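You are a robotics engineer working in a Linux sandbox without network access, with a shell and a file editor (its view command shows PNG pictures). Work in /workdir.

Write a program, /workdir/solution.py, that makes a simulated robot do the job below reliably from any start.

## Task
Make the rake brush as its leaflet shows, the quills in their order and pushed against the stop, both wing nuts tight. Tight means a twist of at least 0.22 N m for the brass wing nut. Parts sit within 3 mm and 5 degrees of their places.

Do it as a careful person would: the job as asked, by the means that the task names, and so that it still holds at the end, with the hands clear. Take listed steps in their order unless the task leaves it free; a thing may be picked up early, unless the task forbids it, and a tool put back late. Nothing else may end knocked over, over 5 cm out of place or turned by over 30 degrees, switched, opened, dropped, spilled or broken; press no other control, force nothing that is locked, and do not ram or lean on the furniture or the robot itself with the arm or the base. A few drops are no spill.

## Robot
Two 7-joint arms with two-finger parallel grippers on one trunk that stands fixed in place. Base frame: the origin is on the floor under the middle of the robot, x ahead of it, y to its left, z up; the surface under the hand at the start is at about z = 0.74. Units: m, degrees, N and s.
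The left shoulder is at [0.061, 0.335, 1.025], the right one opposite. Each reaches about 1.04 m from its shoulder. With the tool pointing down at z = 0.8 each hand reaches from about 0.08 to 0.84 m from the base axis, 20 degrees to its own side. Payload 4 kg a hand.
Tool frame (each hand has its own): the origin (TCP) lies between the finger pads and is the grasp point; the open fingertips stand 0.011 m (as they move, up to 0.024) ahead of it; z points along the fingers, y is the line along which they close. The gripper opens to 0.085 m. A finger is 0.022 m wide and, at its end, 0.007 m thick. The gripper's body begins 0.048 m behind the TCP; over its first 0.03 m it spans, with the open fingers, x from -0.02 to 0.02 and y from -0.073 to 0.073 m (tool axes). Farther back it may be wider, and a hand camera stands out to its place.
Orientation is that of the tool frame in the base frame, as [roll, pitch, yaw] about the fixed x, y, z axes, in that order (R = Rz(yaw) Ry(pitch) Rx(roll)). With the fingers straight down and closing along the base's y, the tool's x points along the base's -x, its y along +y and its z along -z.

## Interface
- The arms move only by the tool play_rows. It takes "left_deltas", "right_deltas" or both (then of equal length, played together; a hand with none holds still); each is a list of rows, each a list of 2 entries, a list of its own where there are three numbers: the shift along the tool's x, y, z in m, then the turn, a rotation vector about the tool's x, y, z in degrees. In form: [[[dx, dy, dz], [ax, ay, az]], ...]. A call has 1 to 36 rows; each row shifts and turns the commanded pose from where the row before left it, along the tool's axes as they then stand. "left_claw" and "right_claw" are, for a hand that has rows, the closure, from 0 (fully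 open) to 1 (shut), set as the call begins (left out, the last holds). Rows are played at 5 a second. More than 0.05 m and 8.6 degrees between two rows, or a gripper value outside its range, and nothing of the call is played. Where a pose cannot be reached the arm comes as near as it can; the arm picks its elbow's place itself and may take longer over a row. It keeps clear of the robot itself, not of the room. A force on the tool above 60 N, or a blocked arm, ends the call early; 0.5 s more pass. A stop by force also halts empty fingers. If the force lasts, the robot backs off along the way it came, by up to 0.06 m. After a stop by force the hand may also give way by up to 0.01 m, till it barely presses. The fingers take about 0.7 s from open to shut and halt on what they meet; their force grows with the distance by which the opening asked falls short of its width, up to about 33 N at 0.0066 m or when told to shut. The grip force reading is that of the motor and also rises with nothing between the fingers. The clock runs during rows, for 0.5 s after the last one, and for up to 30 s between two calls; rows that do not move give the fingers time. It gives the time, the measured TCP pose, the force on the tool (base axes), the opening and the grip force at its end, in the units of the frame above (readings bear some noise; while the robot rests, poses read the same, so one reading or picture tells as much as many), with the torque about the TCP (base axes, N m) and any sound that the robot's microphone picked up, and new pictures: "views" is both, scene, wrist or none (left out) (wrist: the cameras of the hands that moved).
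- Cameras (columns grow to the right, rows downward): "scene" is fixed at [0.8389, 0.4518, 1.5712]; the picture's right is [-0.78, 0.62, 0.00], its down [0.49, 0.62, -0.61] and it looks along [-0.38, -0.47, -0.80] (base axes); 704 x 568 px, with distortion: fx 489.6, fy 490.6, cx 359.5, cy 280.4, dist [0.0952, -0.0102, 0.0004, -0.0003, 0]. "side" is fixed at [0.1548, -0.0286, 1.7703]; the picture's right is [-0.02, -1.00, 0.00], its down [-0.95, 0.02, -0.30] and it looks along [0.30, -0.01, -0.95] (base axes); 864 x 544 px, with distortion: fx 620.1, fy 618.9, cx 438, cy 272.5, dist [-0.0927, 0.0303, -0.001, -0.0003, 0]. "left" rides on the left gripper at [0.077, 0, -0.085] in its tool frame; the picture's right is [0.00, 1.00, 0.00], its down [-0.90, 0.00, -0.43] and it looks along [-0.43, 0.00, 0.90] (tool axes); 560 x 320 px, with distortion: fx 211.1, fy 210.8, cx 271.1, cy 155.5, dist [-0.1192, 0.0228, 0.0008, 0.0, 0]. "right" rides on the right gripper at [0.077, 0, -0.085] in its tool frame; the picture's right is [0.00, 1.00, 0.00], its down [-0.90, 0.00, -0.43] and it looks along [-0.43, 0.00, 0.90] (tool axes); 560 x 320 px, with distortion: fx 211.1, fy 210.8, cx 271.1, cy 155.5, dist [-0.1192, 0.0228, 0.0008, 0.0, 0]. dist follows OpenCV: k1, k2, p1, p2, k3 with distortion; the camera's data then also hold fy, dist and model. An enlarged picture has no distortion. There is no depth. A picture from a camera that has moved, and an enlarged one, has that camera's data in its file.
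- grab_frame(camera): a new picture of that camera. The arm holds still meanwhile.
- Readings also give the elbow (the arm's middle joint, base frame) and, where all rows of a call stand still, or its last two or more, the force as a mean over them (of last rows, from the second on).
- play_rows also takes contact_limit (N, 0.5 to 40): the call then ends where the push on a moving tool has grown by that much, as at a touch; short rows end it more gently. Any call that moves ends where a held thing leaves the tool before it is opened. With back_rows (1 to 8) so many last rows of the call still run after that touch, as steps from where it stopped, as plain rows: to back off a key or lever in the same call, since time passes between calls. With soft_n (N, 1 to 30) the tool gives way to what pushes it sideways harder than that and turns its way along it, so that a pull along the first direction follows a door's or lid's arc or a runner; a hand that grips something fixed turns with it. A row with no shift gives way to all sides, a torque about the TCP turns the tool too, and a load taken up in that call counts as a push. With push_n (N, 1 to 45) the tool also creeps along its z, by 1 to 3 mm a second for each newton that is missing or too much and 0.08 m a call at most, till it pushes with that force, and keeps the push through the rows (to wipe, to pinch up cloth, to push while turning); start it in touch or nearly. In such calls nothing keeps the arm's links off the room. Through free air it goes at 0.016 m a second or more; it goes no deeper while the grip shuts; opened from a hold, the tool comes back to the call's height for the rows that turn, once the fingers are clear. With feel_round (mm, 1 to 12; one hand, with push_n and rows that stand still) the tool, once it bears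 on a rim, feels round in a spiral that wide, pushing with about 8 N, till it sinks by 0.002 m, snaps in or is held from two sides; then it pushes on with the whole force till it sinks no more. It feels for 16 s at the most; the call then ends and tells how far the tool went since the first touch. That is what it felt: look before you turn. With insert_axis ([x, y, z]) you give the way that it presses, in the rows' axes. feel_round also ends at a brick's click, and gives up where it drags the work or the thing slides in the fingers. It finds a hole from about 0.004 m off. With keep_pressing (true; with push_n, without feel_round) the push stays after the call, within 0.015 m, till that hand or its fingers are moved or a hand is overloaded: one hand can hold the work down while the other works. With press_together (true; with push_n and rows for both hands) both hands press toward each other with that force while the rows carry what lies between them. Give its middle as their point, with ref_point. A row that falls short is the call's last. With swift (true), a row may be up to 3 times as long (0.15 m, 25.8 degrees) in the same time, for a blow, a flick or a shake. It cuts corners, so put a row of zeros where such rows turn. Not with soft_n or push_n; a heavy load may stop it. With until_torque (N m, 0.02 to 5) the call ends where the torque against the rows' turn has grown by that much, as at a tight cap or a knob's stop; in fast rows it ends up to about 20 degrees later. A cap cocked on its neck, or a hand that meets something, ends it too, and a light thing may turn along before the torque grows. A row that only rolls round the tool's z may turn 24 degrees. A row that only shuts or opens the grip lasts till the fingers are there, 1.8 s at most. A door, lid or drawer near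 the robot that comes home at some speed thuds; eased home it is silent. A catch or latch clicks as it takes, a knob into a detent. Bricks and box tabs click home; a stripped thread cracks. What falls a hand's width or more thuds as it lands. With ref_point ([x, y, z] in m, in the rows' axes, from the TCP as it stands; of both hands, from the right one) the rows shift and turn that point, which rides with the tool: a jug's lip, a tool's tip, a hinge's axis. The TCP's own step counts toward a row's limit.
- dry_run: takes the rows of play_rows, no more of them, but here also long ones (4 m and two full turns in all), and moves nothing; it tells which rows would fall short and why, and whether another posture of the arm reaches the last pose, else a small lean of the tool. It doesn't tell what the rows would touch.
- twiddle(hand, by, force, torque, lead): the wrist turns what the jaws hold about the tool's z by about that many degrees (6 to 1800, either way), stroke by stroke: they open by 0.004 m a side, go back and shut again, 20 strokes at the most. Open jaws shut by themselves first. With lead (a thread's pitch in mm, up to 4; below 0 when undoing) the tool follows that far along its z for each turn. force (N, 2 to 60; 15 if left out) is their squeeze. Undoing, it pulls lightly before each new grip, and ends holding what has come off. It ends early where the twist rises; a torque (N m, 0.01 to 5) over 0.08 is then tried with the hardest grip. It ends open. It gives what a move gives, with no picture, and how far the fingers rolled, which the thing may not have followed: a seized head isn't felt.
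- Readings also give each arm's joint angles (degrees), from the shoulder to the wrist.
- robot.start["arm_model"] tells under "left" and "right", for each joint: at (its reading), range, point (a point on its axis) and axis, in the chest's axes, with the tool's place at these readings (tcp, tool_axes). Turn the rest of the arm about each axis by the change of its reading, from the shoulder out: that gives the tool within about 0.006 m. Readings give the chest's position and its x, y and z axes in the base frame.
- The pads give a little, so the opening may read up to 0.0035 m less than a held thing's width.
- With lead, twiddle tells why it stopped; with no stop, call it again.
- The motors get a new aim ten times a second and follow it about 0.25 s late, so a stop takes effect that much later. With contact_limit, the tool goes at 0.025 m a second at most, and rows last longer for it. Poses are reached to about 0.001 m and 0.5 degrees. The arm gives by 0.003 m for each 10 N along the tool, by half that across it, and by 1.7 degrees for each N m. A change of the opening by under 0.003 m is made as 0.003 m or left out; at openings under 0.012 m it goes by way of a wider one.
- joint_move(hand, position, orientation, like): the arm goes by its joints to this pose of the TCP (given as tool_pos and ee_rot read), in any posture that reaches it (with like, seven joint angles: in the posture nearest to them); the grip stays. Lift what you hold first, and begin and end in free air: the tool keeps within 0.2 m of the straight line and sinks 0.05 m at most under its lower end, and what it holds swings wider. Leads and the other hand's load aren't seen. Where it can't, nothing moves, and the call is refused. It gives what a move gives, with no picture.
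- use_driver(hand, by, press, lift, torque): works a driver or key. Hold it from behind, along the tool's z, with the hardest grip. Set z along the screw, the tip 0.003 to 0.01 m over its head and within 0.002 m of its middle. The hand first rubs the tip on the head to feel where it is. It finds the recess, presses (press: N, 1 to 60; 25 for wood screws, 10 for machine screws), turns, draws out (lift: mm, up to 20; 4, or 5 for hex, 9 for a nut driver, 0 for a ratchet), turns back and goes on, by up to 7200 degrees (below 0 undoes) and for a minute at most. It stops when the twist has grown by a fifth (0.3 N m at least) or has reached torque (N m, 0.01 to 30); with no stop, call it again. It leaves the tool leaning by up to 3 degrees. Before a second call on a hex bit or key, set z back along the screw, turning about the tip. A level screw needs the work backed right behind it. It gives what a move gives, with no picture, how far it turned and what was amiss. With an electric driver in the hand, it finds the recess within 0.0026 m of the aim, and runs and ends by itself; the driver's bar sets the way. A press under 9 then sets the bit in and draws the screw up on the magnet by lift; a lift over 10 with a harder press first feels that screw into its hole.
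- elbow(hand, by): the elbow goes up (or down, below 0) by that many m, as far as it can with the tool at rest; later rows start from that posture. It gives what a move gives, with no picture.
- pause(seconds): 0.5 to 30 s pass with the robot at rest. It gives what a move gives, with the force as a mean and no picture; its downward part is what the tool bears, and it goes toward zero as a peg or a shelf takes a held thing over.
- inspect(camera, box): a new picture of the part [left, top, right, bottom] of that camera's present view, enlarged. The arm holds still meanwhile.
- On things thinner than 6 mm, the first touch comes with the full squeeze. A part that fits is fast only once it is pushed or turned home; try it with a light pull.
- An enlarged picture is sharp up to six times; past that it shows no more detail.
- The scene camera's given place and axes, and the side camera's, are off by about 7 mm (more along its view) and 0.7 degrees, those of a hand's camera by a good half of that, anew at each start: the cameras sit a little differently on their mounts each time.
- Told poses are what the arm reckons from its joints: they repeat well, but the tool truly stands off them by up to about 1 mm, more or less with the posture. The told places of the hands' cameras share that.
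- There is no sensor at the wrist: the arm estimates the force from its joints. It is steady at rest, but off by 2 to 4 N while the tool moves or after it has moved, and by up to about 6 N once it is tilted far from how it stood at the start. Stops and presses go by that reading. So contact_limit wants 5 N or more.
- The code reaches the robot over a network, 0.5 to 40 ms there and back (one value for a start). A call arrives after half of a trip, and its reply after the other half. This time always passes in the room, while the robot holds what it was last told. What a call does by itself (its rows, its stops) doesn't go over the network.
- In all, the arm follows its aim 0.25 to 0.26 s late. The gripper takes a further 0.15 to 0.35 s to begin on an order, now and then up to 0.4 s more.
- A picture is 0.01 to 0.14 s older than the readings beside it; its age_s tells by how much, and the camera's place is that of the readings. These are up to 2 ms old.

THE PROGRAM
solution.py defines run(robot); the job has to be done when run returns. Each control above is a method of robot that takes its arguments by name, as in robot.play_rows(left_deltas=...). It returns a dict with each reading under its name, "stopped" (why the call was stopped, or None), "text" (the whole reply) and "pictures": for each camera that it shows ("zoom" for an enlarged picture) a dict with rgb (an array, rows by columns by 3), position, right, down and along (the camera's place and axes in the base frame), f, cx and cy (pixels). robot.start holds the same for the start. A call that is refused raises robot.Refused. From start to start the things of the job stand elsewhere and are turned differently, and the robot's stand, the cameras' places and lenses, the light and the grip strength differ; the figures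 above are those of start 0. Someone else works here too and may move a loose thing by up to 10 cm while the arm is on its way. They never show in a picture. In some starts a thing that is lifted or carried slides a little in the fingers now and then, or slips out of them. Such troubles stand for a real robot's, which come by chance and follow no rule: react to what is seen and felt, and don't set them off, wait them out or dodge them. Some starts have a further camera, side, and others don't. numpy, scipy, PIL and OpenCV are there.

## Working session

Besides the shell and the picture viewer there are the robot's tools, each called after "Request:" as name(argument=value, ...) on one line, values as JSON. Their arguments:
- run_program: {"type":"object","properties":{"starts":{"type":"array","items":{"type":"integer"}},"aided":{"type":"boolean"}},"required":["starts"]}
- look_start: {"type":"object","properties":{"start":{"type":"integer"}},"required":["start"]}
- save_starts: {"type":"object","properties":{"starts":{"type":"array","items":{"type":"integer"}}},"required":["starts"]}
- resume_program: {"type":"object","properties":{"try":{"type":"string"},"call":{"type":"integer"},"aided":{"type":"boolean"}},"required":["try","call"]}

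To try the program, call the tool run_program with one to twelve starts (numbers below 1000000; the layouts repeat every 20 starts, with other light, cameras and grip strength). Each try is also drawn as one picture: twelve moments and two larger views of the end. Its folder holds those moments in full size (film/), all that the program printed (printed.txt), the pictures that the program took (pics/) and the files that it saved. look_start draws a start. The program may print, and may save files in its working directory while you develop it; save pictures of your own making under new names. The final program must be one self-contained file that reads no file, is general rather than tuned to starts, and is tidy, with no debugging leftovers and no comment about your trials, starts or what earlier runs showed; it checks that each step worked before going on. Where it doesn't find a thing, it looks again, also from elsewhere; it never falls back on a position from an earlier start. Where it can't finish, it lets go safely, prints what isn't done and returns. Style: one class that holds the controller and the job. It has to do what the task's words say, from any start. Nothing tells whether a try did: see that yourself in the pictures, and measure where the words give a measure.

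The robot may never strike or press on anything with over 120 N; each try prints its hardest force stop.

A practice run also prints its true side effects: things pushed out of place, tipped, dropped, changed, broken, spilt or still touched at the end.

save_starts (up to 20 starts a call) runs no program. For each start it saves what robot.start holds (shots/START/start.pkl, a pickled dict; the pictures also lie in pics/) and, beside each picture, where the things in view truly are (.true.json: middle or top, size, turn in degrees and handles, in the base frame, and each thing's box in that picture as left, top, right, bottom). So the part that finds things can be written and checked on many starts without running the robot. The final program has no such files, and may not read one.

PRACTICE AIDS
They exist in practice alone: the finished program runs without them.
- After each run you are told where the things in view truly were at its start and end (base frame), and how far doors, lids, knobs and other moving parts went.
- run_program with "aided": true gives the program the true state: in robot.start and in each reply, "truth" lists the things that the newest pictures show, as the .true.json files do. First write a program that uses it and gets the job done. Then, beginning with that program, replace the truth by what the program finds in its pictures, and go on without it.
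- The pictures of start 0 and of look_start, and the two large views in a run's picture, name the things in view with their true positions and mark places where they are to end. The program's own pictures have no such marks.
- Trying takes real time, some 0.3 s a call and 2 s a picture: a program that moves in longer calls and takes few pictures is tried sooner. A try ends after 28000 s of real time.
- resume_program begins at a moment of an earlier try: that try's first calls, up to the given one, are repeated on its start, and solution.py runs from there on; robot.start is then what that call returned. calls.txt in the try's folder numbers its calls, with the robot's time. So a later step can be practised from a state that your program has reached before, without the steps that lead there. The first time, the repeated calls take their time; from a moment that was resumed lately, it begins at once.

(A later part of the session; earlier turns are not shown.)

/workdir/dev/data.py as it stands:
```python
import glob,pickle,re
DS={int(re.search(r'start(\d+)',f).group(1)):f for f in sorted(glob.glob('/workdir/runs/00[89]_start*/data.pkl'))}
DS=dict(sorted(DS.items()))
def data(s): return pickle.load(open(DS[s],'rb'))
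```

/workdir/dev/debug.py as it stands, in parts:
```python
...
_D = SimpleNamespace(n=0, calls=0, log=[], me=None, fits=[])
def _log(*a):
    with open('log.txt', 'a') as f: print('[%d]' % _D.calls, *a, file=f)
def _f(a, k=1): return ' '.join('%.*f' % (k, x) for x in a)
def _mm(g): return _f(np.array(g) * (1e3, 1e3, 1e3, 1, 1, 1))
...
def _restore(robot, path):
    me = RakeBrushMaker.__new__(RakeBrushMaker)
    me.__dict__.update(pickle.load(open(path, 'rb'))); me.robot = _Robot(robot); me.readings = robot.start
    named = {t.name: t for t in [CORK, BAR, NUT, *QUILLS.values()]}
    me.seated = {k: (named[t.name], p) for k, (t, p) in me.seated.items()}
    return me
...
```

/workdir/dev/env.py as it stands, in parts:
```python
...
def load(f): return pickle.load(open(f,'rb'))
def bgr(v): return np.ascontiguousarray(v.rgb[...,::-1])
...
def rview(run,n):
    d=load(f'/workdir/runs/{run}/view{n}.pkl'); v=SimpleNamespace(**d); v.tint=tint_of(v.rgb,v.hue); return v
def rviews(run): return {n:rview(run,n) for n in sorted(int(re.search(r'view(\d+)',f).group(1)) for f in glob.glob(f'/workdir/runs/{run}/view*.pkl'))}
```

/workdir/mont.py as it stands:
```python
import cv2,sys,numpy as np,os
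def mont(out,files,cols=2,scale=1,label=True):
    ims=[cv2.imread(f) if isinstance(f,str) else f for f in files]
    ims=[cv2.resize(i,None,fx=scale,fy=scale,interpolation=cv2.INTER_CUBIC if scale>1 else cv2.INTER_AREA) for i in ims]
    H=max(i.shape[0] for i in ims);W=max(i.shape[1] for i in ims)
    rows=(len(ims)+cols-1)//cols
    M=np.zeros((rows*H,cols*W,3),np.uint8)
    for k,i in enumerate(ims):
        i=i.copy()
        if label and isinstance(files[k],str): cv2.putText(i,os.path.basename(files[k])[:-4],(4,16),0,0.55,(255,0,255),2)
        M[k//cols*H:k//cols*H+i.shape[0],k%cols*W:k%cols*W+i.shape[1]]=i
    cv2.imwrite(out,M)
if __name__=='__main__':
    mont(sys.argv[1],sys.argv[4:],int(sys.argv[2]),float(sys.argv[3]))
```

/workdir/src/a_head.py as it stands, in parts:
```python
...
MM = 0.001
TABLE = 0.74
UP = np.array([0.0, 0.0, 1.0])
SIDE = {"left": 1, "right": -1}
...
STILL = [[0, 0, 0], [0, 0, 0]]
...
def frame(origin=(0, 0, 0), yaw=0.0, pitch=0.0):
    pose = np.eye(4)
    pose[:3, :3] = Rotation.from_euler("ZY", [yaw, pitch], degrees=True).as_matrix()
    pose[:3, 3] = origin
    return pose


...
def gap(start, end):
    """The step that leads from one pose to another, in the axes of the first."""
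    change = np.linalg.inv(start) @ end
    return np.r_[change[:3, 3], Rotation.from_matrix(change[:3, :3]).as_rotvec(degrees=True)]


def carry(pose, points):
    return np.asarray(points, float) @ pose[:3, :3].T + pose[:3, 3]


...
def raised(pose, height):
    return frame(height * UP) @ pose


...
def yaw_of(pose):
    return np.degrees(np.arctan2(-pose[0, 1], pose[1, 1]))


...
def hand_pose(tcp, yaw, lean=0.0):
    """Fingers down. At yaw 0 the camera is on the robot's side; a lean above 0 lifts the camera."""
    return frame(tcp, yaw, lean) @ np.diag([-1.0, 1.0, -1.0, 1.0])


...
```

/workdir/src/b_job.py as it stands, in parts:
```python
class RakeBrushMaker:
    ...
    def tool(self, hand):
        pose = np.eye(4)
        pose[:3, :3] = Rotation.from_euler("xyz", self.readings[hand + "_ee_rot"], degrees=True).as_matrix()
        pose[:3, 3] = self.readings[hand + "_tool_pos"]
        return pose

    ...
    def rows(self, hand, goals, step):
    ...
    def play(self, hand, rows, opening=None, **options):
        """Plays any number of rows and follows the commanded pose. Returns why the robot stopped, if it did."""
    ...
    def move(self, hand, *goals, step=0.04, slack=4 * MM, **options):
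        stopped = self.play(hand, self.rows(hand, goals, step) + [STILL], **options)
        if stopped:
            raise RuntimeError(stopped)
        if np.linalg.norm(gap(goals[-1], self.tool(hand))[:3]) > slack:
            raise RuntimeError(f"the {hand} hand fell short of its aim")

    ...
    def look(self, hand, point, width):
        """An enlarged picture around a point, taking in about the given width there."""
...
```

```bash
cd /workdir && cat dev/debug.py dev/r1.py build.sh last.sh dev/env.py; ls runs; tail -30 runs/014_start0/calls.txt
```

```text
# ---- development only
import pickle, time as _time, traceback
np.set_printoptions(suppress=True, linewidth=200, precision=4)
_D = SimpleNamespace(n=0, calls=0, log=[], me=None, fits=[])
def _log(*a):
    with open('log.txt', 'a') as f: print('[%d]' % _D.calls, *a, file=f)
def _f(a, k=1): return ' '.join('%.*f' % (k, x) for x in a)
def _mm(g): return _f(np.array(g) * (1e3, 1e3, 1e3, 1, 1, 1))
def _overlay(v, thing, pose, name):
    im = np.ascontiguousarray(v.rgb[..., ::-1]).copy()
    for u in project(v, carry(pose, outline(v, thing, pose)[0])) + .5:
        if 0 <= u[0] < im.shape[1] - 1 and 0 <= u[1] < im.shape[0] - 1: im[int(u[1]), int(u[0])] = (255, 0, 255)
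    cv2.imwrite(name, im, [cv2.IMWRITE_JPEG_QUALITY, 92])
_fit = fit
def fit(views, thing, guess, *a, **k):
    pose, share = _fit(views, thing, guess, *a, **k)
    _D.n += 1
    _log('fit%03d' % _D.n, thing.name, 'views', [v.n for v in views], 'share %.2f' % share, 'd', _mm(gap(guess, pose)), 'at', _f((pose[:3, 3] - TABLE * UP) * 1e3), 'yaw %.1f lean %.1f' % (yaw_of(pose), lean_of(pose)))
    _overlay(views[-1], thing, pose, 'fit%03d.jpg' % _D.n)
    _D.fits.append(([v.n for v in views], thing.name, guess, a, k, pose, share))
    return pose, share
_fit_mount = fit_mount
def fit_mount(views, paddle):
    e, p, s = _fit_mount(views, paddle)
    _log('mount', views[0].hand, _mm(gap(np.eye(4), e)), 'share %.2f' % s, 'paddle', _f(p[:2, 3] * 1e3), '%.1f' % yaw_of(p))
    return e, p, s
class _Robot:
    def __init__(s, r): s.r = r; s.start = r.start; s.Refused = r.Refused; s.truth = None
    def __getattr__(s, k):
        def call(**kw):
            _D.calls += 1
            try: r = getattr(s.r, k)(**kw)
            except s.r.Refused as e:
                _log('REFUSED', k, e); raise
            s.truth = r.get('truth') or s.truth
            if r.get('stopped'): _log('STOP', k, r['stopped'])
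            if k != 'inspect':
                with open('text.txt', 'a') as f: print('[%d]' % _D.calls, k, {a: (b if 'deltas' not in a else len(b)) for a, b in kw.items()}, '\n', r.get('text'), file=f)
            return r
        return call
def _wrap(name):
    g = getattr(RakeBrushMaker, name)
    def w(self, *a, **k):
        if name in _STEPS:
            _log('==', name, *[getattr(x, 'name', x) for x in a if isinstance(x, (str, int)) or hasattr(x, 'name')])
            pickle.dump({q: v for q, v in self.__dict__.items() if q not in ('robot', 'readings')}, open('state%d.pkl' % _D.calls, 'wb'))
        r = g(self, *a, **k)
        if name == 'look':
            r.n = _D.calls; r.truth = self.robot.truth
            d = dict(r.__dict__); d.pop('tint'); d['hue'] = self.table_hue[a[0]]
            pickle.dump(d, open('view%d.pkl' % _D.calls, 'wb'))
        if name == 'move':
            m = gap(a[-1], self.tool(a[0]))
            if k.get('contact_limit') or np.abs(m[:3]).max() > 0.002: _log('move', a[0], 'miss', _mm(m), 'F', _f(self.readings[a[0] + '_force']), 'j', _f(self.readings[a[0] + '_joint angles'], 0))
        if name == 'set_opening': _log('opening', a[0], '%.1f -> %.1f' % (a[1] * 1e3, self.opening(a[0]) * 1e3))
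        return r
    setattr(RakeBrushMaker, name, w)
_STEPS = [n for n in ('get_bearings', 'make_room', 'lay_quill', 'lay_strip', 'stand_nut', 'start_nut', 'fit_nut', 'tighten', 'recover', 'check_quills', 'check_brush') if hasattr(RakeBrushMaker, n)]
for _n in _STEPS + ['look', 'move', 'set_opening']: _wrap(_n)
def _restore(robot, path):
    me = RakeBrushMaker.__new__(RakeBrushMaker)
    me.__dict__.update(pickle.load(open(path, 'rb'))); me.robot = _Robot(robot); me.readings = robot.start
    named = {t.name: t for t in [CORK, BAR, NUT, *QUILLS.values()]}
    me.seated = {k: (named[t.name], p) for k, (t, p) in me.seated.items()}
    return me
def run(robot):
    try:
        _main(robot)
    except Exception:
        print(traceback.format_exc()[-900:])
    finally:
        pickle.dump(_D.fits, open('fits.pkl', 'wb'))
def _main(robot):
    RakeBrushMaker(_Robot(robot)).run()
def _main(robot):
    me=_restore(robot,'/workdir/runs/012_start0/state160.pkl'); _D.calls=160
    erase(me.plan,[block((380,430),(150,180),(0,))])
    me.start_nut('left')
#!/bin/bash
# build.sh [extra files...] -> solution.py
cd /workdir; cat src/a_head.py src/b_job.py "$@" > solution.py; python -c "import ast;ast.parse(open('solution.py').read())" && wc -l solution.py
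#!/bin/bash
cd /workdir; d=$(ls -d runs/* | tail -1); echo $d $(date +%T); cat $d/log.txt | cut -c1-${1:-190}
exec(open('/workdir/src/a_head.py').read())
import pickle,sys,glob,os,json,time
sys.path.insert(0,'/workdir')
from mont import mont
exec(open('/workdir/dev/data.py').read())
np.set_printoptions(suppress=True,linewidth=200,precision=4)
def load(f): return pickle.load(open(f,'rb'))
def bgr(v): return np.ascontiguousarray(v.rgb[...,::-1])
def draw(v,thing,pose,k=1,im=None,col=(255,0,255)):
    im=cv2.resize(bgr(v),None,fx=k,fy=k,interpolation=cv2.INTER_CUBIC) if im is None else im
    for u in (project(v,carry(pose,outline(v,thing,pose)[0]))+.5)*k:
        if 0<=u[0]<im.shape[1]-1 and 0<=u[1]<im.shape[0]-1: im[int(u[1]):int(u[1])+2,int(u[0]):int(u[0])+2]=col
    return im
def planpic(plan):
    t=np.nan_to_num(plan); im=np.dstack([np.exp(t[...,1])*.8,np.ones(PLAN_SHAPE),np.exp(t[...,0])*.9]); im=(im/im.max(2,keepdims=True)*220).astype(np.uint8); im[np.isnan(plan[...,0])]=0
    return np.ascontiguousarray(im[::-1,::-1])
def prep(s):
    V,T=data(s)
    for h in SIDE:
        tb=table_chroma(V['sv_%s1'%h].rgb)
        for v in V.values():
            if v.hand==h: v.tint=tint_of(v.rgb,tb)
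    return V,T
def rview(run,n):
    d=load(f'/workdir/runs/{run}/view{n}.pkl'); v=SimpleNamespace(**d); v.tint=tint_of(v.rgb,v.hue); return v
def rviews(run): return {n:rview(run,n) for n in sorted(int(re.search(r'view(\d+)',f).group(1)) for f in glob.glob(f'/workdir/runs/{run}/view*.pkl'))}
002_start0
003_start0
004_start0
005_start0
006_start0
007_start1
007_start5
008_start1
008_start11
008_start9
009_start10
009_start12
009_start15
009_start17
009_start19
009_start2
009_start3
009_start4
009_start5
009_start6
009_start7
009_start8
010_start0
011_start0
012_start0
013_start0
014_start0
156 279.4 s play_rows
157 281.0 s play_rows
158 282.2 s play_rows
159 285.7 s play_rows
160 285.7 s inspect
161 288.4 s play_rows
162 288.5 s inspect
163 291.9 s play_rows
164 291.9 s inspect
165 294.0 s play_rows
166 295.8 s play_rows
167 301.8 s play_rows
168 303.9 s play_rows
169 306.1 s play_rows
170 307.2 s play_rows
171 308.3 s play_rows
172 310.6 s play_rows
173 310.6 s inspect
174 312.7 s play_rows
175 312.7 s inspect
176 315.1 s play_rows
177 315.1 s inspect
178 317.3 s play_rows
179 318.6 s play_rows
180 322.5 s play_rows
181 322.5 s inspect
182 323.9 s play_rows
183 323.9 s inspect
184 324.8 s play_rows
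185 324.8 s inspect
```

```bash
cd /workdir && cat runs/014_start0/log.txt | cut -c1-200; tail -30 runs/014_start0/text.txt | cut -c1-900; ls runs/014_start0; python - <<'E'
exec(open('/workdir/dev/env.py').read())
for n in (181,183,185):
    v=rview('014_start0',n); cv2.imwrite(f'v/n{n}.png',bgr(v)); print(v.rgb.shape,v.f)
E
python mont.py v/m.png 2 1 v/n181.png v/n183.png v/n185.png runs/014_start0/fit010.jpg
```

```text
[160] == start_nut left
[162] fit001 wing nut views [162] share 0.25 d 2.1 0.2 0.0 0.0 0.0 6.8 at 343.2 49.7 0.0 yaw 56.8 lean 0.0
[162] fit002 wing nut views [162] share 0.89 d 1.9 0.7 0.0 -2.0 -0.0 -0.8 at 340.0 44.0 7.0 yaw 69.2 lean 0.0
[162] == stand_nut left
[164] fit003 wing nut views [162, 164] share 0.70 d -0.3 -1.1 1.0 0.6 -0.0 1.5 at 340.8 43.4 8.0 yaw 70.6 lean -0.0
[165] move left miss 0.5 0.5 -0.3 -0.1 0.1 0.1 F 1.3 1.3 1.3 j 50 39 26 122 -62 36 -44
[166] opening left 0.0 -> 34.0
[169] move left miss -0.1 -0.0 0.2 0.2 0.1 -0.3 F -0.2 1.5 0.3 j -35 75 -52 124 -11 12 117
[170] opening left 46.0 -> 46.4
[175] fit004 wing nut views [175] share 0.76 d -0.2 -1.6 0.0 0.0 0.0 -0.0 at 357.5 63.5 0.0 yaw 80.0 lean 0.0
[175] fit005 wing nut views [175] share 0.17 d 0.6 -1.0 0.0 1.0 0.0 2.8 at 349.2 61.8 7.0 yaw 52.8 lean 0.0
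[175] fit006 wing nut views [175] share 0.15 d 0.9 3.2 0.0 0.7 0.0 -5.8 at 357.2 69.1 7.0 yaw -95.8 lean -0.0
[177] fit007 wing nut views [175, 177] share 0.76 d 0.0 0.6 1.3 0.0 0.0 0.0 at 356.9 63.7 1.3 yaw 80.0 lean 0.0
[178] move left miss -0.3 0.4 0.3 -0.1 0.0 -0.2 F -0.5 2.5 2.5 j 38 38 -6 115 8 27 51
[179] opening left 0.0 -> 34.0
[181] fit008 wing nut views [181] share 0.88 d 2.7 0.4 0.0 -0.0 -0.0 1.1 at 554.4 67.5 61.8 yaw 170.9 lean 0.1
[181] fit009 paddle views [181] share 0.98 d 0.1 -0.7 0.0 0.0 0.0 0.3 at 538.9 -30.6 0.0 yaw -99.8 lean 0.0
[182] move left miss 0.7 0.8 -0.3 0.1 0.0 -0.1 F -0.1 1.3 1.8 j 37 47 17 79 -15 56 -6
[183] fit010 wing nut views [183] share 0.87 d -0.3 -0.0 0.0 0.0 -0.0 0.1 at 556.8 67.0 52.3 yaw 170.4 lean -0.0
[183] fit011 paddle views [183] share 0.98 d 0.0 0.3 0.0 0.0 0.0 -0.0 at 539.2 -30.7 0.0 yaw -99.8 lean 0.0
[184] move left miss -0.1 0.2 -0.5 0.1 -0.0 0.2 F 0.1 1.6 1.5 j 37 47 16 79 -15 56 -6
[185] == fit_nut
right_force: [-0.3, -0.4, 0.2]
right_ft_torque: [0.13, 0.15, 0.05]
right_opening: 0.0848
right_grasp_force: 0.0
right_joint angles: [-36.0, 14.9, -16.9, 98.9, 4.8, 66.9, 77.8]
right_elbow: [0.1431, -0.3969, 1.432]
left joints allow a turn about the tool's z of: [230.0, -200.0]
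chest position: [-0.0001, 0.0001, 1.0248]
chest axes: [[1.0, 0.0, 0.0], [0.0, 1.0, 0.0], [0.0, 0.0, 1.0]]
[184] play_rows {'left_deltas': 2, 'contact_limit': 10} 
 clock: 324.8
left_tool_pos: [0.5584, 0.0673, 0.8203]
left_ee_rot: [180.0, 0.0, -11.0]
left_force: [0.1, 1.6, 1.5]
left_ft_torque: [-0.36, 0.15, 0.0]
left_opening: 0.034
left_grasp_force: 33.3
left_joint angles: [36.7, 47.4, 16.5, 79.1, -14.7, 55.6, -5.8]
left_elbow: [0.3131, 0.1489, 1.3089]
right_tool_pos: [0.42, -0.4801, 0.9997]
right_ee_rot: [-180.0, 0.1, 60.0]
right_force: [-0.4, -0.4, 0.3]
right_ft_torque: [0.12, 0.14, 0.05]
right_opening: 0.0848
right_grasp_force: 0.1
right_joint angles: [-36.0, 14.9, -16.9, 98.9, 4.8, 66.9, 77.8]
right_elbow: [0.1431, -0.3969, 1.432]
left joints allow a turn about the tool's z of: [230.0, -200.0]
chest position: [-0.0001, 0.0001, 1.0248]
chest axes: [[1.0, 0.0, 0.0], [0.0, 1.0, 0.0], [0.0, 0.0, 1.0]]
calls.txt
film
film.png
fit001.jpg
fit002.jpg
fit003.jpg
fit004.jpg
fit005.jpg
fit006.jpg
fit007.jpg
fit008.jpg
fit009.jpg
fit010.jpg
fit011.jpg
fits.pkl
log.txt
pics
printed.txt
solution.py
state160.pkl
state162.pkl
state185.pkl
text.txt
view162.pkl
view164.pkl
view173.pkl
view175.pkl
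view177.pkl
view181.pkl
view183.pkl
view185.pkl
(318, 560, 3) 349.0
(318, 560, 3) 324.3
(318, 560, 3) 1237.2
```

View /workdir/v/m.png

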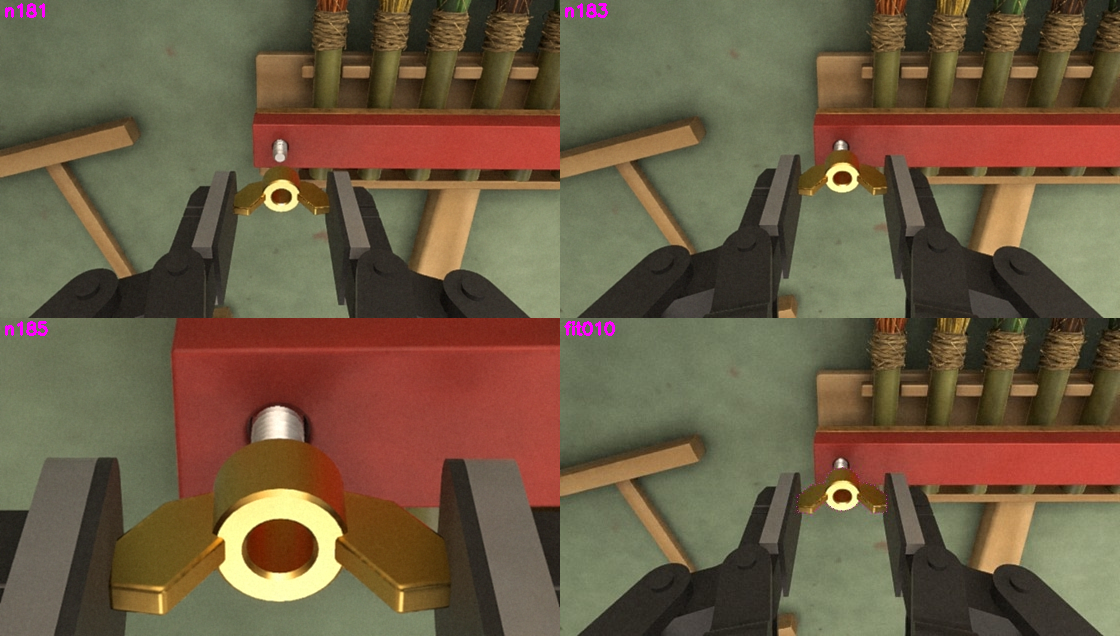

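```bash
cd /workdir && cat > dev/r1.py <<'E'
def _rep(me,tag,hand='left'):
    r=me.readings
    t=me.tool(hand)
    txt=[l for l in r['text'].split('\n') if not l.startswith(('left_','right_','chest','clock'))]
    _log(tag,'pos',_f((t[:3,3]-TABLE*UP)*1e3),'yaw %.1f'%yaw_of(t),'F',_f(r[hand+'_force']),'T',_f(r[hand+'_ft_torque'],2),'open %.1f'%(r[hand+'_opening']*1e3),r['stopped'],txt)
def _tru(me):
    v=me.look('left',carry(me.paddle,(-0.1,0,0.05)),0.09)
    for t in v.truth or []:
        if 'nut' in str(t.get('name','')) or 'bar' in str(t.get('name','')): _log('   truth',{k:x for k,x in t.items() if k!='box'})
def _main(robot):
    me=_restore(robot,'/workdir/runs/014_start0/state185.pkl'); _D.calls=185
    h='left'
    grip=me.loads[h].grip; _log('grip',_mm(gap(np.eye(4),grip)))
    ref=[grip[0,3],grip[1,3],0.0]
    _tru(me)
    me.play(h,me.rows(h,[raised(me.goal,-6*MM)],0.001),contact_limit=6); _rep(me,'down')
    me.play(h,[STILL]*3); _rep(me,'still')
    _tru(me)
    for i in range(4):
        me.readings=me.robot.play_rows(left_deltas=[[[0,0,0],[0,0,9]]]*5,ref_point=ref,push_n=6,until_torque=0.15); _rep(me,'turn45')
    _tru(me)
E
./build.sh dev/debug.py dev/r1.py
```

```text
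935 solution.py
```

Request:
resume_program(try="014_start0", call=185, aided=true)

```text
start 0: the program ran to its end; ended at 335 s after 9 calls; force stops 0; side effects: rake nut is still touched; picture: runs/015_start0/film.png
truly, at the start (base frame, m): rake brush paddle middle [0.496, -0.022, 0.764], turned -100.0 degrees; pine needle quill middle [0.471, -0.282, 0.752], turned -2.0 degrees; flax quill middle [0.622, -0.287, 0.752], turned -2.0 degrees; iris leaf quill middle [0.395, -0.28, 0.752], turned -2.0 degrees; coconut fibre quill middle [0.584, -0.286, 0.752], turned -2.0 degrees; iris leaf quill middle [0.508, -0.284, 0.752], turned -2.0 degrees; flax quill middle [0.434, -0.281, 0.752], turned 178.0 degrees; pine needle quill middle [0.548, -0.285, 0.752], turned 178.0 degrees; cork strip middle [0.481, 0.167, 0.755], turned 5.0 degrees; red clamp bar middle [0.612, 0.309, 0.746], turned -177.0 degrees; brass wing nut middle [0.345, 0.052, 0.747], turned 160.0 degrees; brass wing nut middle [0.34, -0.024, 0.747], turned 81.0 degrees; quill rest middle [0.51, -0.257, 0.745], turned -92.0 degrees; bar rest middle [0.479, 0.194, 0.746], turned -85.0 degrees; purple paint pan middle [0.557, -0.498, 0.748], turned -90.0 degrees; black paint pan middle [0.619, -0.498, 0.748], turned -90.0 degrees
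truly, at the end (base frame, m): rake brush paddle middle [0.475, -0.021, 0.764], turned -100.0 degrees; pine needle quill middle [0.557, -0.114, 0.756], turned -99.0 degrees; flax quill middle [0.562, -0.089, 0.756], turned -99.0 degrees; iris leaf quill middle [0.566, -0.063, 0.756], turned -99.0 degrees; coconut fibre quill middle [0.571, -0.038, 0.756], turned -100.0 degrees; iris leaf quill middle [0.575, -0.012, 0.756], turned -100.0 degrees; flax quill middle [0.579, 0.013, 0.756], turned -101.0 degrees; pine needle quill middle [0.584, 0.039, 0.756], turned -100.0 degrees; cork strip middle [0.539, -0.033, 0.765], turned -100.0 degrees; red clamp bar middle [0.539, -0.033, 0.774], turned 80.0 degrees; brass wing nut middle [0.556, 0.066, 0.794], turned -74.0 degrees; brass wing nut middle [0.34, -0.024, 0.747], turned 81.0 degrees; bar rest middle [0.479, 0.194, 0.746], turned -85.0 degrees; rake brush leaflet middle [0.795, -0.012, 0.873], turned -81.0 degrees; purple paint pan middle [0.557, -0.498, 0.748], turned -90.0 degrees; brown paint pan middle [0.557, -0.558, 0.748], turned -90.0 degrees
```

```bash
cd /workdir && ./last.sh 600; cat runs/015_start0/printed.txt; python - <<'E'
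exec(open('/workdir/dev/env.py').read())
V=rviews('015_start0')
for n,v in V.items(): cv2.imwrite(f'v/n{n}.png',bgr(v))
os.system('python mont.py v/m.png 2 1 '+' '.join(f'v/n{n}.png' for n in V))
E
```

```text
runs/015_start0 06:14:08
[185] grip -2.3 0.0 29.8 -1.6 -180.0 -0.2
[186]    truth {'name': 'coconut fibre quill', 'centre': [0.573, -0.036, 0.756], 'size': [0.02, 0.02, 0.127], 'yaw': -100.0, 'tilt': 90, 'foot_top_z': [0.744, 0.768]}
[186]    truth {'name': 'red clamp bar', 'centre': [0.541, -0.031, 0.774], 'size': [0.224, 0.022, 0.012], 'yaw': 80.0, 'tilt': 0, 'foot_top_z': [0.768, 0.78]}
[186]    truth {'name': 'brass wing nut', 'centre': [0.559, 0.067, 0.8], 'size': [0.034, 0.014, 0.018], 'yaw': 79.0, 'tilt': 1, 'foot_top_z': [0.79, 0.809]}
[186]    truth {'name': 'brass wing nut', 'centre': [0.34, -0.024, 0.747], 'size': [0.034, 0.014, 0.018], 'yaw': 81.0, 'tilt': 90, 'foot_top_z': [0.74, 0.754]}
[186]    truth {'name': 'bar rest', 'centre': [0.479, 0.194, 0.746], 'size': [0.11, 0.172, 0.012], 'yaw': -85.0, 'tilt': 0, 'foot_top_z': [0.74, 0.752]}
[187] down pos 558.2 67.2 75.4 yaw 168.9 F -1.1 1.8 6.6 T -0.24 0.25 -0.02 open 34.0 None ["left joints allow a turn about the tool's z of: [230.0, -200.0]"]
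[188] still pos 558.3 67.2 75.4 yaw 168.9 F -1.1 1.9 6.5 T -0.26 0.27 -0.03 open 34.0 None ["left joints allow a turn about the tool's z of: [230.0, -200.0]"]
[189]    truth {'name': 'coconut fibre quill', 'centre': [0.573, -0.036, 0.756], 'size': [0.02, 0.02, 0.127], 'yaw': -100.0, 'tilt': 90, 'foot_top_z': [0.744, 0.768]}
[189]    truth {'name': 'red clamp bar', 'centre': [0.541, -0.031, 0.774], 'size': [0.224, 0.022, 0.012], 'yaw': 80.0, 'tilt': 0, 'foot_top_z': [0.768, 0.78]}
[189]    truth {'name': 'brass wing nut', 'centre': [0.559, 0.067, 0.795], 'size': [0.034, 0.014, 0.018], 'yaw': 79.0, 'tilt': 0, 'foot_top_z': [0.786, 0.804]}
[189]    truth {'name': 'brass wing nut', 'centre': [0.34, -0.024, 0.747], 'size': [0.034, 0.014, 0.018], 'yaw': 81.0, 'tilt': 90, 'foot_top_z': [0.74, 0.754]}
[189]    truth {'name': 'bar rest', 'centre': [0.479, 0.194, 0.746], 'size': [0.11, 0.172, 0.012], 'yaw': -85.0, 'tilt': 0, 'foot_top_z': [0.74, 0.752]}
[190] STOP play_rows stopped in row 4 (left hand): the torque grew by the amount asked; the commanded pose is now the measured one
[190] turn45 pos 558.3 67.2 75.3 yaw 150.8 F -0.4 0.8 -0.5 T -0.19 0.04 0.05 open 34.0 stopped in row 4 (left hand): the torque grew by the amount asked; the commanded pose is now the measured one ["left joints allow a turn about the tool's z of: [210.0, -220.0]", 'stopped in row 4 (left hand): the torque grew by the amount asked; the commanded pose is now the measured one']
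[191] turn45 pos 558.3 66.6 75.5 yaw 105.6 F 1.7 3.3 4.3 T -0.32 0.11 -0.03 open 34.0 None ["left joints allow a turn about the tool's z of: [170.0, -260.0]"]
[192] turn45 pos 557.0 66.1 75.2 yaw 60.7 F 0.3 3.5 5.4 T -0.50 -0.18 0.07 open 34.0 None ["left joints allow a turn about the tool's z of: [120.0, -310.0]"]
[193] turn45 pos 556.2 66.2 75.2 yaw 15.8 F 1.7 -0.5 5.9 T -0.35 0.03 0.16 open 34.0 None ["left joints allow a turn about the tool's z of: [80.0, -350.0]"]
[194]    truth {'name': 'coconut fibre quill', 'centre': [0.571, -0.038, 0.756], 'size': [0.02, 0.02, 0.127], 'yaw': -100.0, 'tilt': 90, 'foot_top_z': [0.744, 0.768]}
[194]    truth {'name': 'red clamp bar', 'centre': [0.539, -0.033, 0.774], 'size': [0.224, 0.022, 0.012], 'yaw': 80.0, 'tilt': 0, 'foot_top_z': [0.768, 0.78]}
[194]    truth {'name': 'brass wing nut', 'centre': [0.556, 0.066, 0.794], 'size': [0.034, 0.014, 0.018], 'yaw': -74.0, 'tilt': 0, 'foot_top_z': [0.785, 0.803]}
[194]    truth {'name': 'brass wing nut', 'centre': [0.34, -0.024, 0.747], 'size': [0.034, 0.014, 0.018], 'yaw': 81.0, 'tilt': 90, 'foot_top_z': [0.74, 0.754]}
[194]    truth {'name': 'bar rest', 'centre': [0.479, 0.194, 0.746], 'size': [0.11, 0.172, 0.012], 'yaw': -85.0, 'tilt': 0, 'foot_top_z': [0.74, 0.752]}
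```

View /workdir/v/m.png

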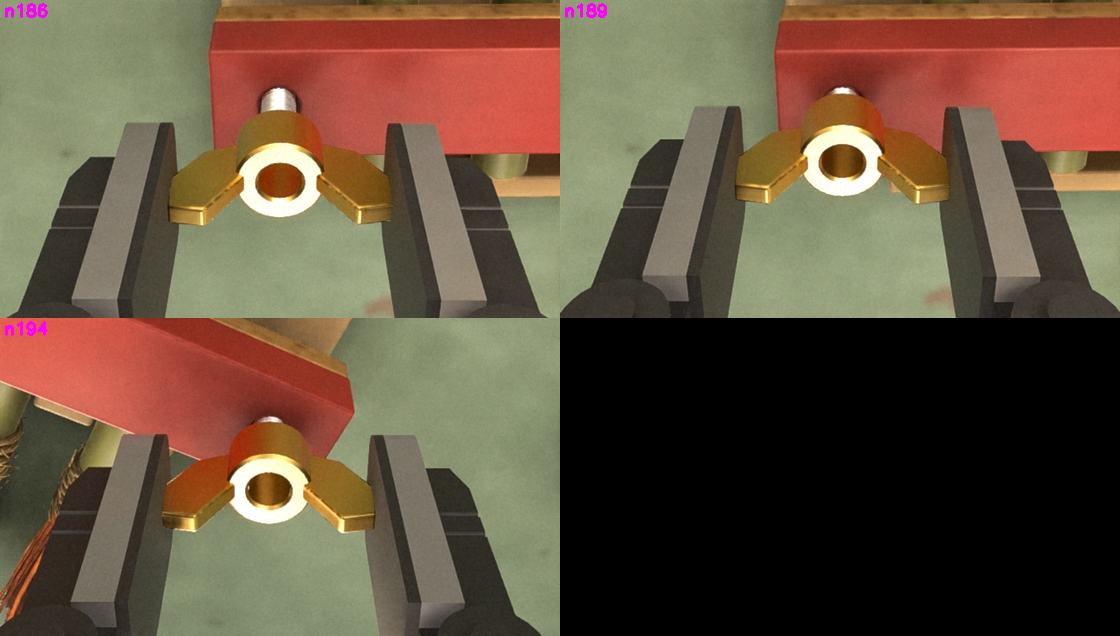

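```bash
cd /workdir && cat > dev/rlib.py <<'E'
def _rep(me,tag,hand='left'):
    r=me.readings
    t=me.tool(hand)
    txt=[l for l in r['text'].split('\n') if not l.startswith(('left','right','chest','clock'))]
    _log(tag,'t',r['clock'],'pos',_f((t[:3,3]-TABLE*UP)*1e3),'yaw %.1f'%yaw_of(t),'F',_f(r[hand+'_force']),'T',_f(r[hand+'_ft_torque'],2),'open %.1f'%(r[hand+'_opening']*1e3),'j7',r[hand+'_joint angles'][6],txt)
def _tru(me,hand='left',names=('wing nut','clamp bar')):
    v=me.look(hand,carry(me.tool(hand),(0,0,0.025)),0.09)
    for t in v.truth or []:
        if any(n in t['name'] for n in names): _log('   truth',t['name'],t['centre'],t['yaw'],t['tilt'],t['foot_top_z'],{k:x for k,x in t.items() if k not in('box','name','centre','yaw','tilt','foot_top_z','size')})
E
cat > dev/r1.py <<'E'
def _main(robot):
    me=_restore(robot,'/workdir/runs/014_start0/state185.pkl'); _D.calls=194
    h='left'
    me.readings=me.robot.twiddle(hand=h,by=720,lead=1.0,force=15,torque=0.3); _rep(me,'twiddle')
    _log(list(me.readings.keys()))
    _tru(me)
    for i in range(2):
        me.readings=me.robot.twiddle(hand=h,by=1080,lead=1.0,force=15,torque=0.3); _rep(me,'twiddle')
        _tru(me)
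E
./build.sh dev/debug.py dev/rlib.py dev/r1.py
```

```text
932 solution.py
```

Request:
resume_program(try="015_start0", call=194, aided=true)

```text
start 0: the program ran to its end; ended at 521 s after 6 calls; force stops 0; side effects: none; picture: runs/016_start0/film.png
truly, at the start (base frame, m): rake brush paddle middle [0.496, -0.022, 0.764], turned -100.0 degrees; pine needle quill middle [0.471, -0.282, 0.752], turned -2.0 degrees; flax quill middle [0.622, -0.287, 0.752], turned -2.0 degrees; iris leaf quill middle [0.395, -0.28, 0.752], turned -2.0 degrees; coconut fibre quill middle [0.584, -0.286, 0.752], turned -2.0 degrees; iris leaf quill middle [0.508, -0.284, 0.752], turned -2.0 degrees; flax quill middle [0.434, -0.281, 0.752], turned 178.0 degrees; pine needle quill middle [0.548, -0.285, 0.752], turned 178.0 degrees; cork strip middle [0.481, 0.167, 0.755], turned 5.0 degrees; red clamp bar middle [0.612, 0.309, 0.746], turned -177.0 degrees; brass wing nut middle [0.345, 0.052, 0.747], turned 160.0 degrees; brass wing nut middle [0.34, -0.024, 0.747], turned 81.0 degrees; quill rest middle [0.51, -0.257, 0.745], turned -92.0 degrees; bar rest middle [0.479, 0.194, 0.746], turned -85.0 degrees; purple paint pan middle [0.557, -0.498, 0.748], turned -90.0 degrees; black paint pan middle [0.619, -0.498, 0.748], turned -90.0 degrees
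truly, at the end (base frame, m): rake brush paddle middle [0.475, -0.015, 0.764], turned -103.0 degrees; pine needle quill middle [0.552, -0.112, 0.756], turned -103.0 degrees; flax quill middle [0.557, -0.087, 0.756], turned -102.0 degrees; iris leaf quill middle [0.563, -0.061, 0.756], turned -102.0 degrees; coconut fibre quill middle [0.569, -0.036, 0.756], turned -104.0 degrees; iris leaf quill middle [0.575, -0.011, 0.756], turned -103.0 degrees; flax quill middle [0.58, 0.014, 0.756], turned -104.0 degrees; pine needle quill middle [0.587, 0.04, 0.756], turned -103.0 degrees; cork strip middle [0.538, -0.029, 0.767], turned -103.0 degrees; red clamp bar middle [0.538, -0.029, 0.776], turned 77.0 degrees; brass wing nut middle [0.56, 0.069, 0.788], turned -135.0 degrees; brass wing nut middle [0.34, -0.024, 0.747], turned 81.0 degrees; bar rest middle [0.479, 0.194, 0.746], turned -85.0 degrees; rake brush leaflet middle [0.795, -0.012, 0.873], turned -81.0 degrees; purple paint pan middle [0.557, -0.498, 0.748], turned -90.0 degrees; brown paint pan middle [0.557, -0.558, 0.748], turned -90.0 degrees
```

```bash
cd /workdir && ./last.sh 900; cat > pics.sh <<'E'
#!/bin/bash
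# pics.sh [run] [cols] [scale] [first] [last]: montage of the views
cd /workdir; python - "$@" <<'P'
import sys
a=sys.argv[1:]
exec(open('/workdir/dev/env.py').read())
run=a[0] if a and a[0]!='-' else sorted(os.listdir('runs'))[-1]
lo=int(a[3]) if len(a)>3 else 0; hi=int(a[4]) if len(a)>4 else 99999
ns=[n for n in sorted(int(re.search(r'view(\d+)',f).group(1)) for f in glob.glob(f'/workdir/runs/{run}/view*.pkl')) if lo<=n<=hi]
for n in ns: cv2.imwrite(f'v/n{n}.png',np.ascontiguousarray(load(f'runs/{run}/view{n}.pkl')['rgb'][...,::-1]))
os.system(f'python mont.py v/m.png {a[1] if len(a)>1 else 2} {a[2] if len(a)>2 else 1} '+' '.join(f'v/n{n}.png' for n in ns))
P
E
chmod +x pics.sh; ./pics.sh
```

```text
runs/016_start0 06:21:13
[195] twiddle t 395.6 pos 556.8 66.5 74.4 yaw 15.3 F -0.7 2.5 0.3 T -0.52 0.10 -0.01 open 49.6 j7 113.2 ['fingers rolled: 720.0', 'strokes: 5']
[195] ['stopped', 'text', 'clock', 'left_tool_pos', 'left_ee_rot', 'left_force', 'left_mean force', 'left_ft_torque', 'left_opening', 'left_grasp_force', 'left_joint angles', 'left_elbow', 'right_tool_pos', 'right_ee_rot', 'right_force', 'right_mean force', 'right_ft_torque', 'right_opening', 'right_grasp_force', 'right_joint angles', 'right_elbow', 'chest position', 'chest axes', 'fingers rolled', 'strokes', 'truth', 'pictures']
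[196]    truth red clamp bar [0.538, -0.032, 0.774] 80.0 0 [0.768, 0.78] {}
[196]    truth brass wing nut [0.556, 0.066, 0.792] -75.0 0 [0.783, 0.801] {}
[196]    truth brass wing nut [0.34, -0.024, 0.747] 81.0 90 [0.74, 0.754] {}
[197] twiddle t 458.9 pos 558.0 67.8 72.1 yaw -45.0 F 0.3 3.0 -0.8 T -0.57 -0.01 -0.08 open 50.4 j7 165.6 ['fingers rolled: 780.0', 'strokes: 5']
[198]    truth red clamp bar [0.538, -0.031, 0.774] 78.0 0 [0.768, 0.78] {}
[198]    truth brass wing nut [0.558, 0.068, 0.79] -135.0 0 [0.781, 0.799] {}
[198]    truth brass wing nut [0.34, -0.024, 0.747] 81.0 90 [0.74, 0.754] {}
[199] twiddle t 521.5 pos 559.2 68.9 70.6 yaw -45.1 F 0.2 1.8 0.9 T -0.43 0.15 -0.06 open 50.4 j7 165.4 ['fingers rolled: 720.0', 'strokes: 5']
[200]    truth red clamp bar [0.538, -0.029, 0.776] 77.0 2 [0.767, 0.785] {}
[200]    truth brass wing nut [0.56, 0.069, 0.788] -135.0 0 [0.779, 0.797] {}
[200]    truth brass wing nut [0.34, -0.024, 0.747] 81.0 90 [0.74, 0.754] {}
```

View /workdir/v/m.png

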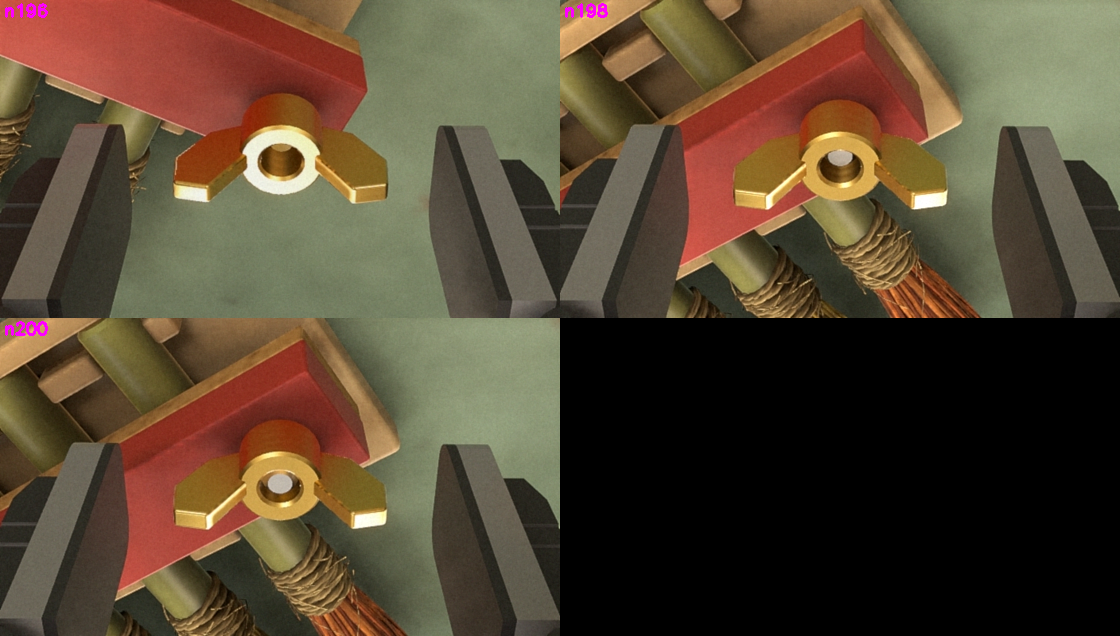

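```bash
cd /workdir
cat > dev/r1.py <<'E'
def _main(robot):
    me=_restore(robot,'/workdir/runs/014_start0/state185.pkl'); _D.calls=200
    me.aim={h:me.tool(h) for h in SIDE}
    me.paddle=frame((0.538,-0.029,TABLE),-103)
    L=me.aim['left']
    me.move('left',hand_pose(L[:3,3]+0.03*UP,yaw_of(L)))
    me.move('left',hand_pose(L[:3,3]+0.03*UP,180)); _rep(me,'left')
    me.at_home=set()
    P=carry(me.paddle,(0.1,0,0)); P[2]=L[2,3]+0.03
    me.move('right',hand_pose(P+(0,-0.1,0.1),180),slack=1)
    for yaw,lean in ((180,0),(135,0),(90,0),(225,0),(270,0),(270,30)):
        try: me.move('right',hand_pose(P,yaw,lean),slack=1)
        except RuntimeError as e: _log(e)
        _rep(me,'right at %d %d'%(yaw,lean),'right'); _log('miss',_mm(gap(hand_pose(P,yaw,lean),me.tool('right'))),me.readings['right_joint angles'])
        for s in (1,-1):
            r=me.robot.dry_run(left_deltas=[[[0,0,0],[0,0,10*s]]]*18)
            _log('   dry',s,[l for l in r['text'].split('\n') if not l.startswith(('left_','right_','chest','clock'))])
E
./build.sh dev/debug.py dev/rlib.py dev/r1.py
```

```text
940 solution.py
```

Request:
resume_program(try="016_start0", call=200, aided=true)

```text
start 0: the program ran to its end; ended at 545 s after 21 calls; force stops 0; side effects: none; picture: runs/017_start0/film.png
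truly, at the start (base frame, m): rake brush paddle middle [0.496, -0.022, 0.764], turned -100.0 degrees; pine needle quill middle [0.471, -0.282, 0.752], turned -2.0 degrees; flax quill middle [0.622, -0.287, 0.752], turned -2.0 degrees; iris leaf quill middle [0.395, -0.28, 0.752], turned -2.0 degrees; coconut fibre quill middle [0.584, -0.286, 0.752], turned -2.0 degrees; iris leaf quill middle [0.508, -0.284, 0.752], turned -2.0 degrees; flax quill middle [0.434, -0.281, 0.752], turned 178.0 degrees; pine needle quill middle [0.548, -0.285, 0.752], turned 178.0 degrees; cork strip middle [0.481, 0.167, 0.755], turned 5.0 degrees; red clamp bar middle [0.612, 0.309, 0.746], turned -177.0 degrees; brass wing nut middle [0.345, 0.052, 0.747], turned 160.0 degrees; brass wing nut middle [0.34, -0.024, 0.747], turned 81.0 degrees; quill rest middle [0.51, -0.257, 0.745], turned -92.0 degrees; bar rest middle [0.479, 0.194, 0.746], turned -85.0 degrees; purple paint pan middle [0.557, -0.498, 0.748], turned -90.0 degrees; black paint pan middle [0.619, -0.498, 0.748], turned -90.0 degrees
truly, at the end (base frame, m): rake brush paddle middle [0.475, -0.015, 0.764], turned -103.0 degrees; pine needle quill middle [0.552, -0.112, 0.756], turned -103.0 degrees; flax quill middle [0.557, -0.087, 0.756], turned -102.0 degrees; iris leaf quill middle [0.563, -0.061, 0.756], turned -102.0 degrees; coconut fibre quill middle [0.569, -0.036, 0.756], turned -104.0 degrees; iris leaf quill middle [0.575, -0.011, 0.756], turned -103.0 degrees; flax quill middle [0.58, 0.014, 0.756], turned -104.0 degrees; pine needle quill middle [0.587, 0.04, 0.756], turned -103.0 degrees; cork strip middle [0.538, -0.029, 0.767], turned -103.0 degrees; red clamp bar middle [0.538, -0.029, 0.776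], turned 77.0 degrees; brass wing nut middle [0.56, 0.069, 0.788], turned -135.0 degrees; brass wing nut middle [0.34, -0.024, 0.747], turned 81.0 degrees; quill rest middle [0.519, -0.257, 0.745], turned -92.0 degrees; bar rest middle [0.479, 0.194, 0.746], turned -85.0 degrees; rake brush leaflet middle [0.795, -0.012, 0.873], turned -81.0 degrees; purple paint pan middle [0.557, -0.498, 0.748], turned -90.0 degrees
```

```bash
cd /workdir && ./last.sh 700; cat runs/017_start0/printed.txt
```

```text
runs/017_start0 06:31:44
[202] left t 528.9 pos 559.8 68.5 99.9 yaw 179.9 F -1.2 2.3 -0.7 T -0.53 -0.07 -0.03 open 50.4 j7 -25.1 []
[204] right at 180 0 t 533.1 pos 515.6 -126.5 100.4 yaw -179.9 F -0.3 -1.2 0.0 T 0.14 0.08 0.00 open 84.8 j7 -15.9 []
[204] miss 0.1 0.1 -0.1 -0.0 -0.1 -0.1 [31.1, 38.5, 11.5, 92.7, -9.4, 49.9, -15.9]
[205]    dry 1 ['every row is in reach']
[206]    dry -1 ['every row is in reach']
[207] right at 135 0 t 535.0 pos 515.4 -126.3 100.8 yaw 134.8 F -0.3 -0.5 -0.5 T 0.00 0.18 0.13 open 84.8 j7 -53.4 []
[207] miss -0.2 -0.0 -0.5 -0.2 -0.0 0.2 [38.5, 39.6, 23.4, 92.8, -18.7, 51.7, -53.4]
[208]    dry 1 ['every row is in reach']
[209]    dry -1 ['every row is in reach']
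[210] right at 90 0 t 536.9 pos 515.4 -126.2 100.8 yaw 90.0 F -0.3 -0.1 0.1 T -0.03 0.01 0.08 open 84.8 j7 -89.6 []
[210] miss -0.2 0.1 -0.5 0.2 -0.1 0.0 [46.0, 41.7, 36.1, 93.6, -29.0, 54.1, -89.6]
[211]    dry 1 ['every row is in reach']
[212]    dry -1 ['every row is in reach']
[213] right at 225 0 t 541.1 pos 515.9 -126.8 100.2 yaw -135.0 F -0.2 -0.4 0.5 T 0.15 0.09 0.09 open 84.8 j7 21.3 []
[213] miss 0.0 0.5 0.1 -0.1 0.0 0.0 [24.2, 38.3, 0.4, 92.5, -0.2, 49.2, 21.3]
[214]    dry 1 ['every row is in reach']
[215]    dry -1 ['every row is in reach']
[216] right at 270 0 t 543.0 pos 515.5 -126.6 100.5 yaw -90.0 F -1.0 0.5 0.8 T -0.11 -0.15 0.05 open 84.8 j7 57.6 []
[216] miss -0.2 -0.0 -0.2 -0.0 0.0 0.0 [16.3, 39.2, -12.2, 92.1, 10.1, 49.8, 57.6]
[217]    dry 1 ['every row is in reach']
[218]    dry -1 ['every row is in reach']
[219] right at 270 30 t 544.5 pos 515.5 -126.7 100.4 yaw -89.8 F -1.1 -0.3 0.4 T -0.25 0.24 -0.08 open 84.8 j7 87.4 []
[219] miss -0.2 -0.0 -0.2 0.3 0.1 -0.1 [-17.4, 45.0, -36.7, 101.7, -8.2, 34.8, 87.4]
[220]    dry 1 ['every row is in reach']
[221]    dry -1 ['every row is in reach']
```

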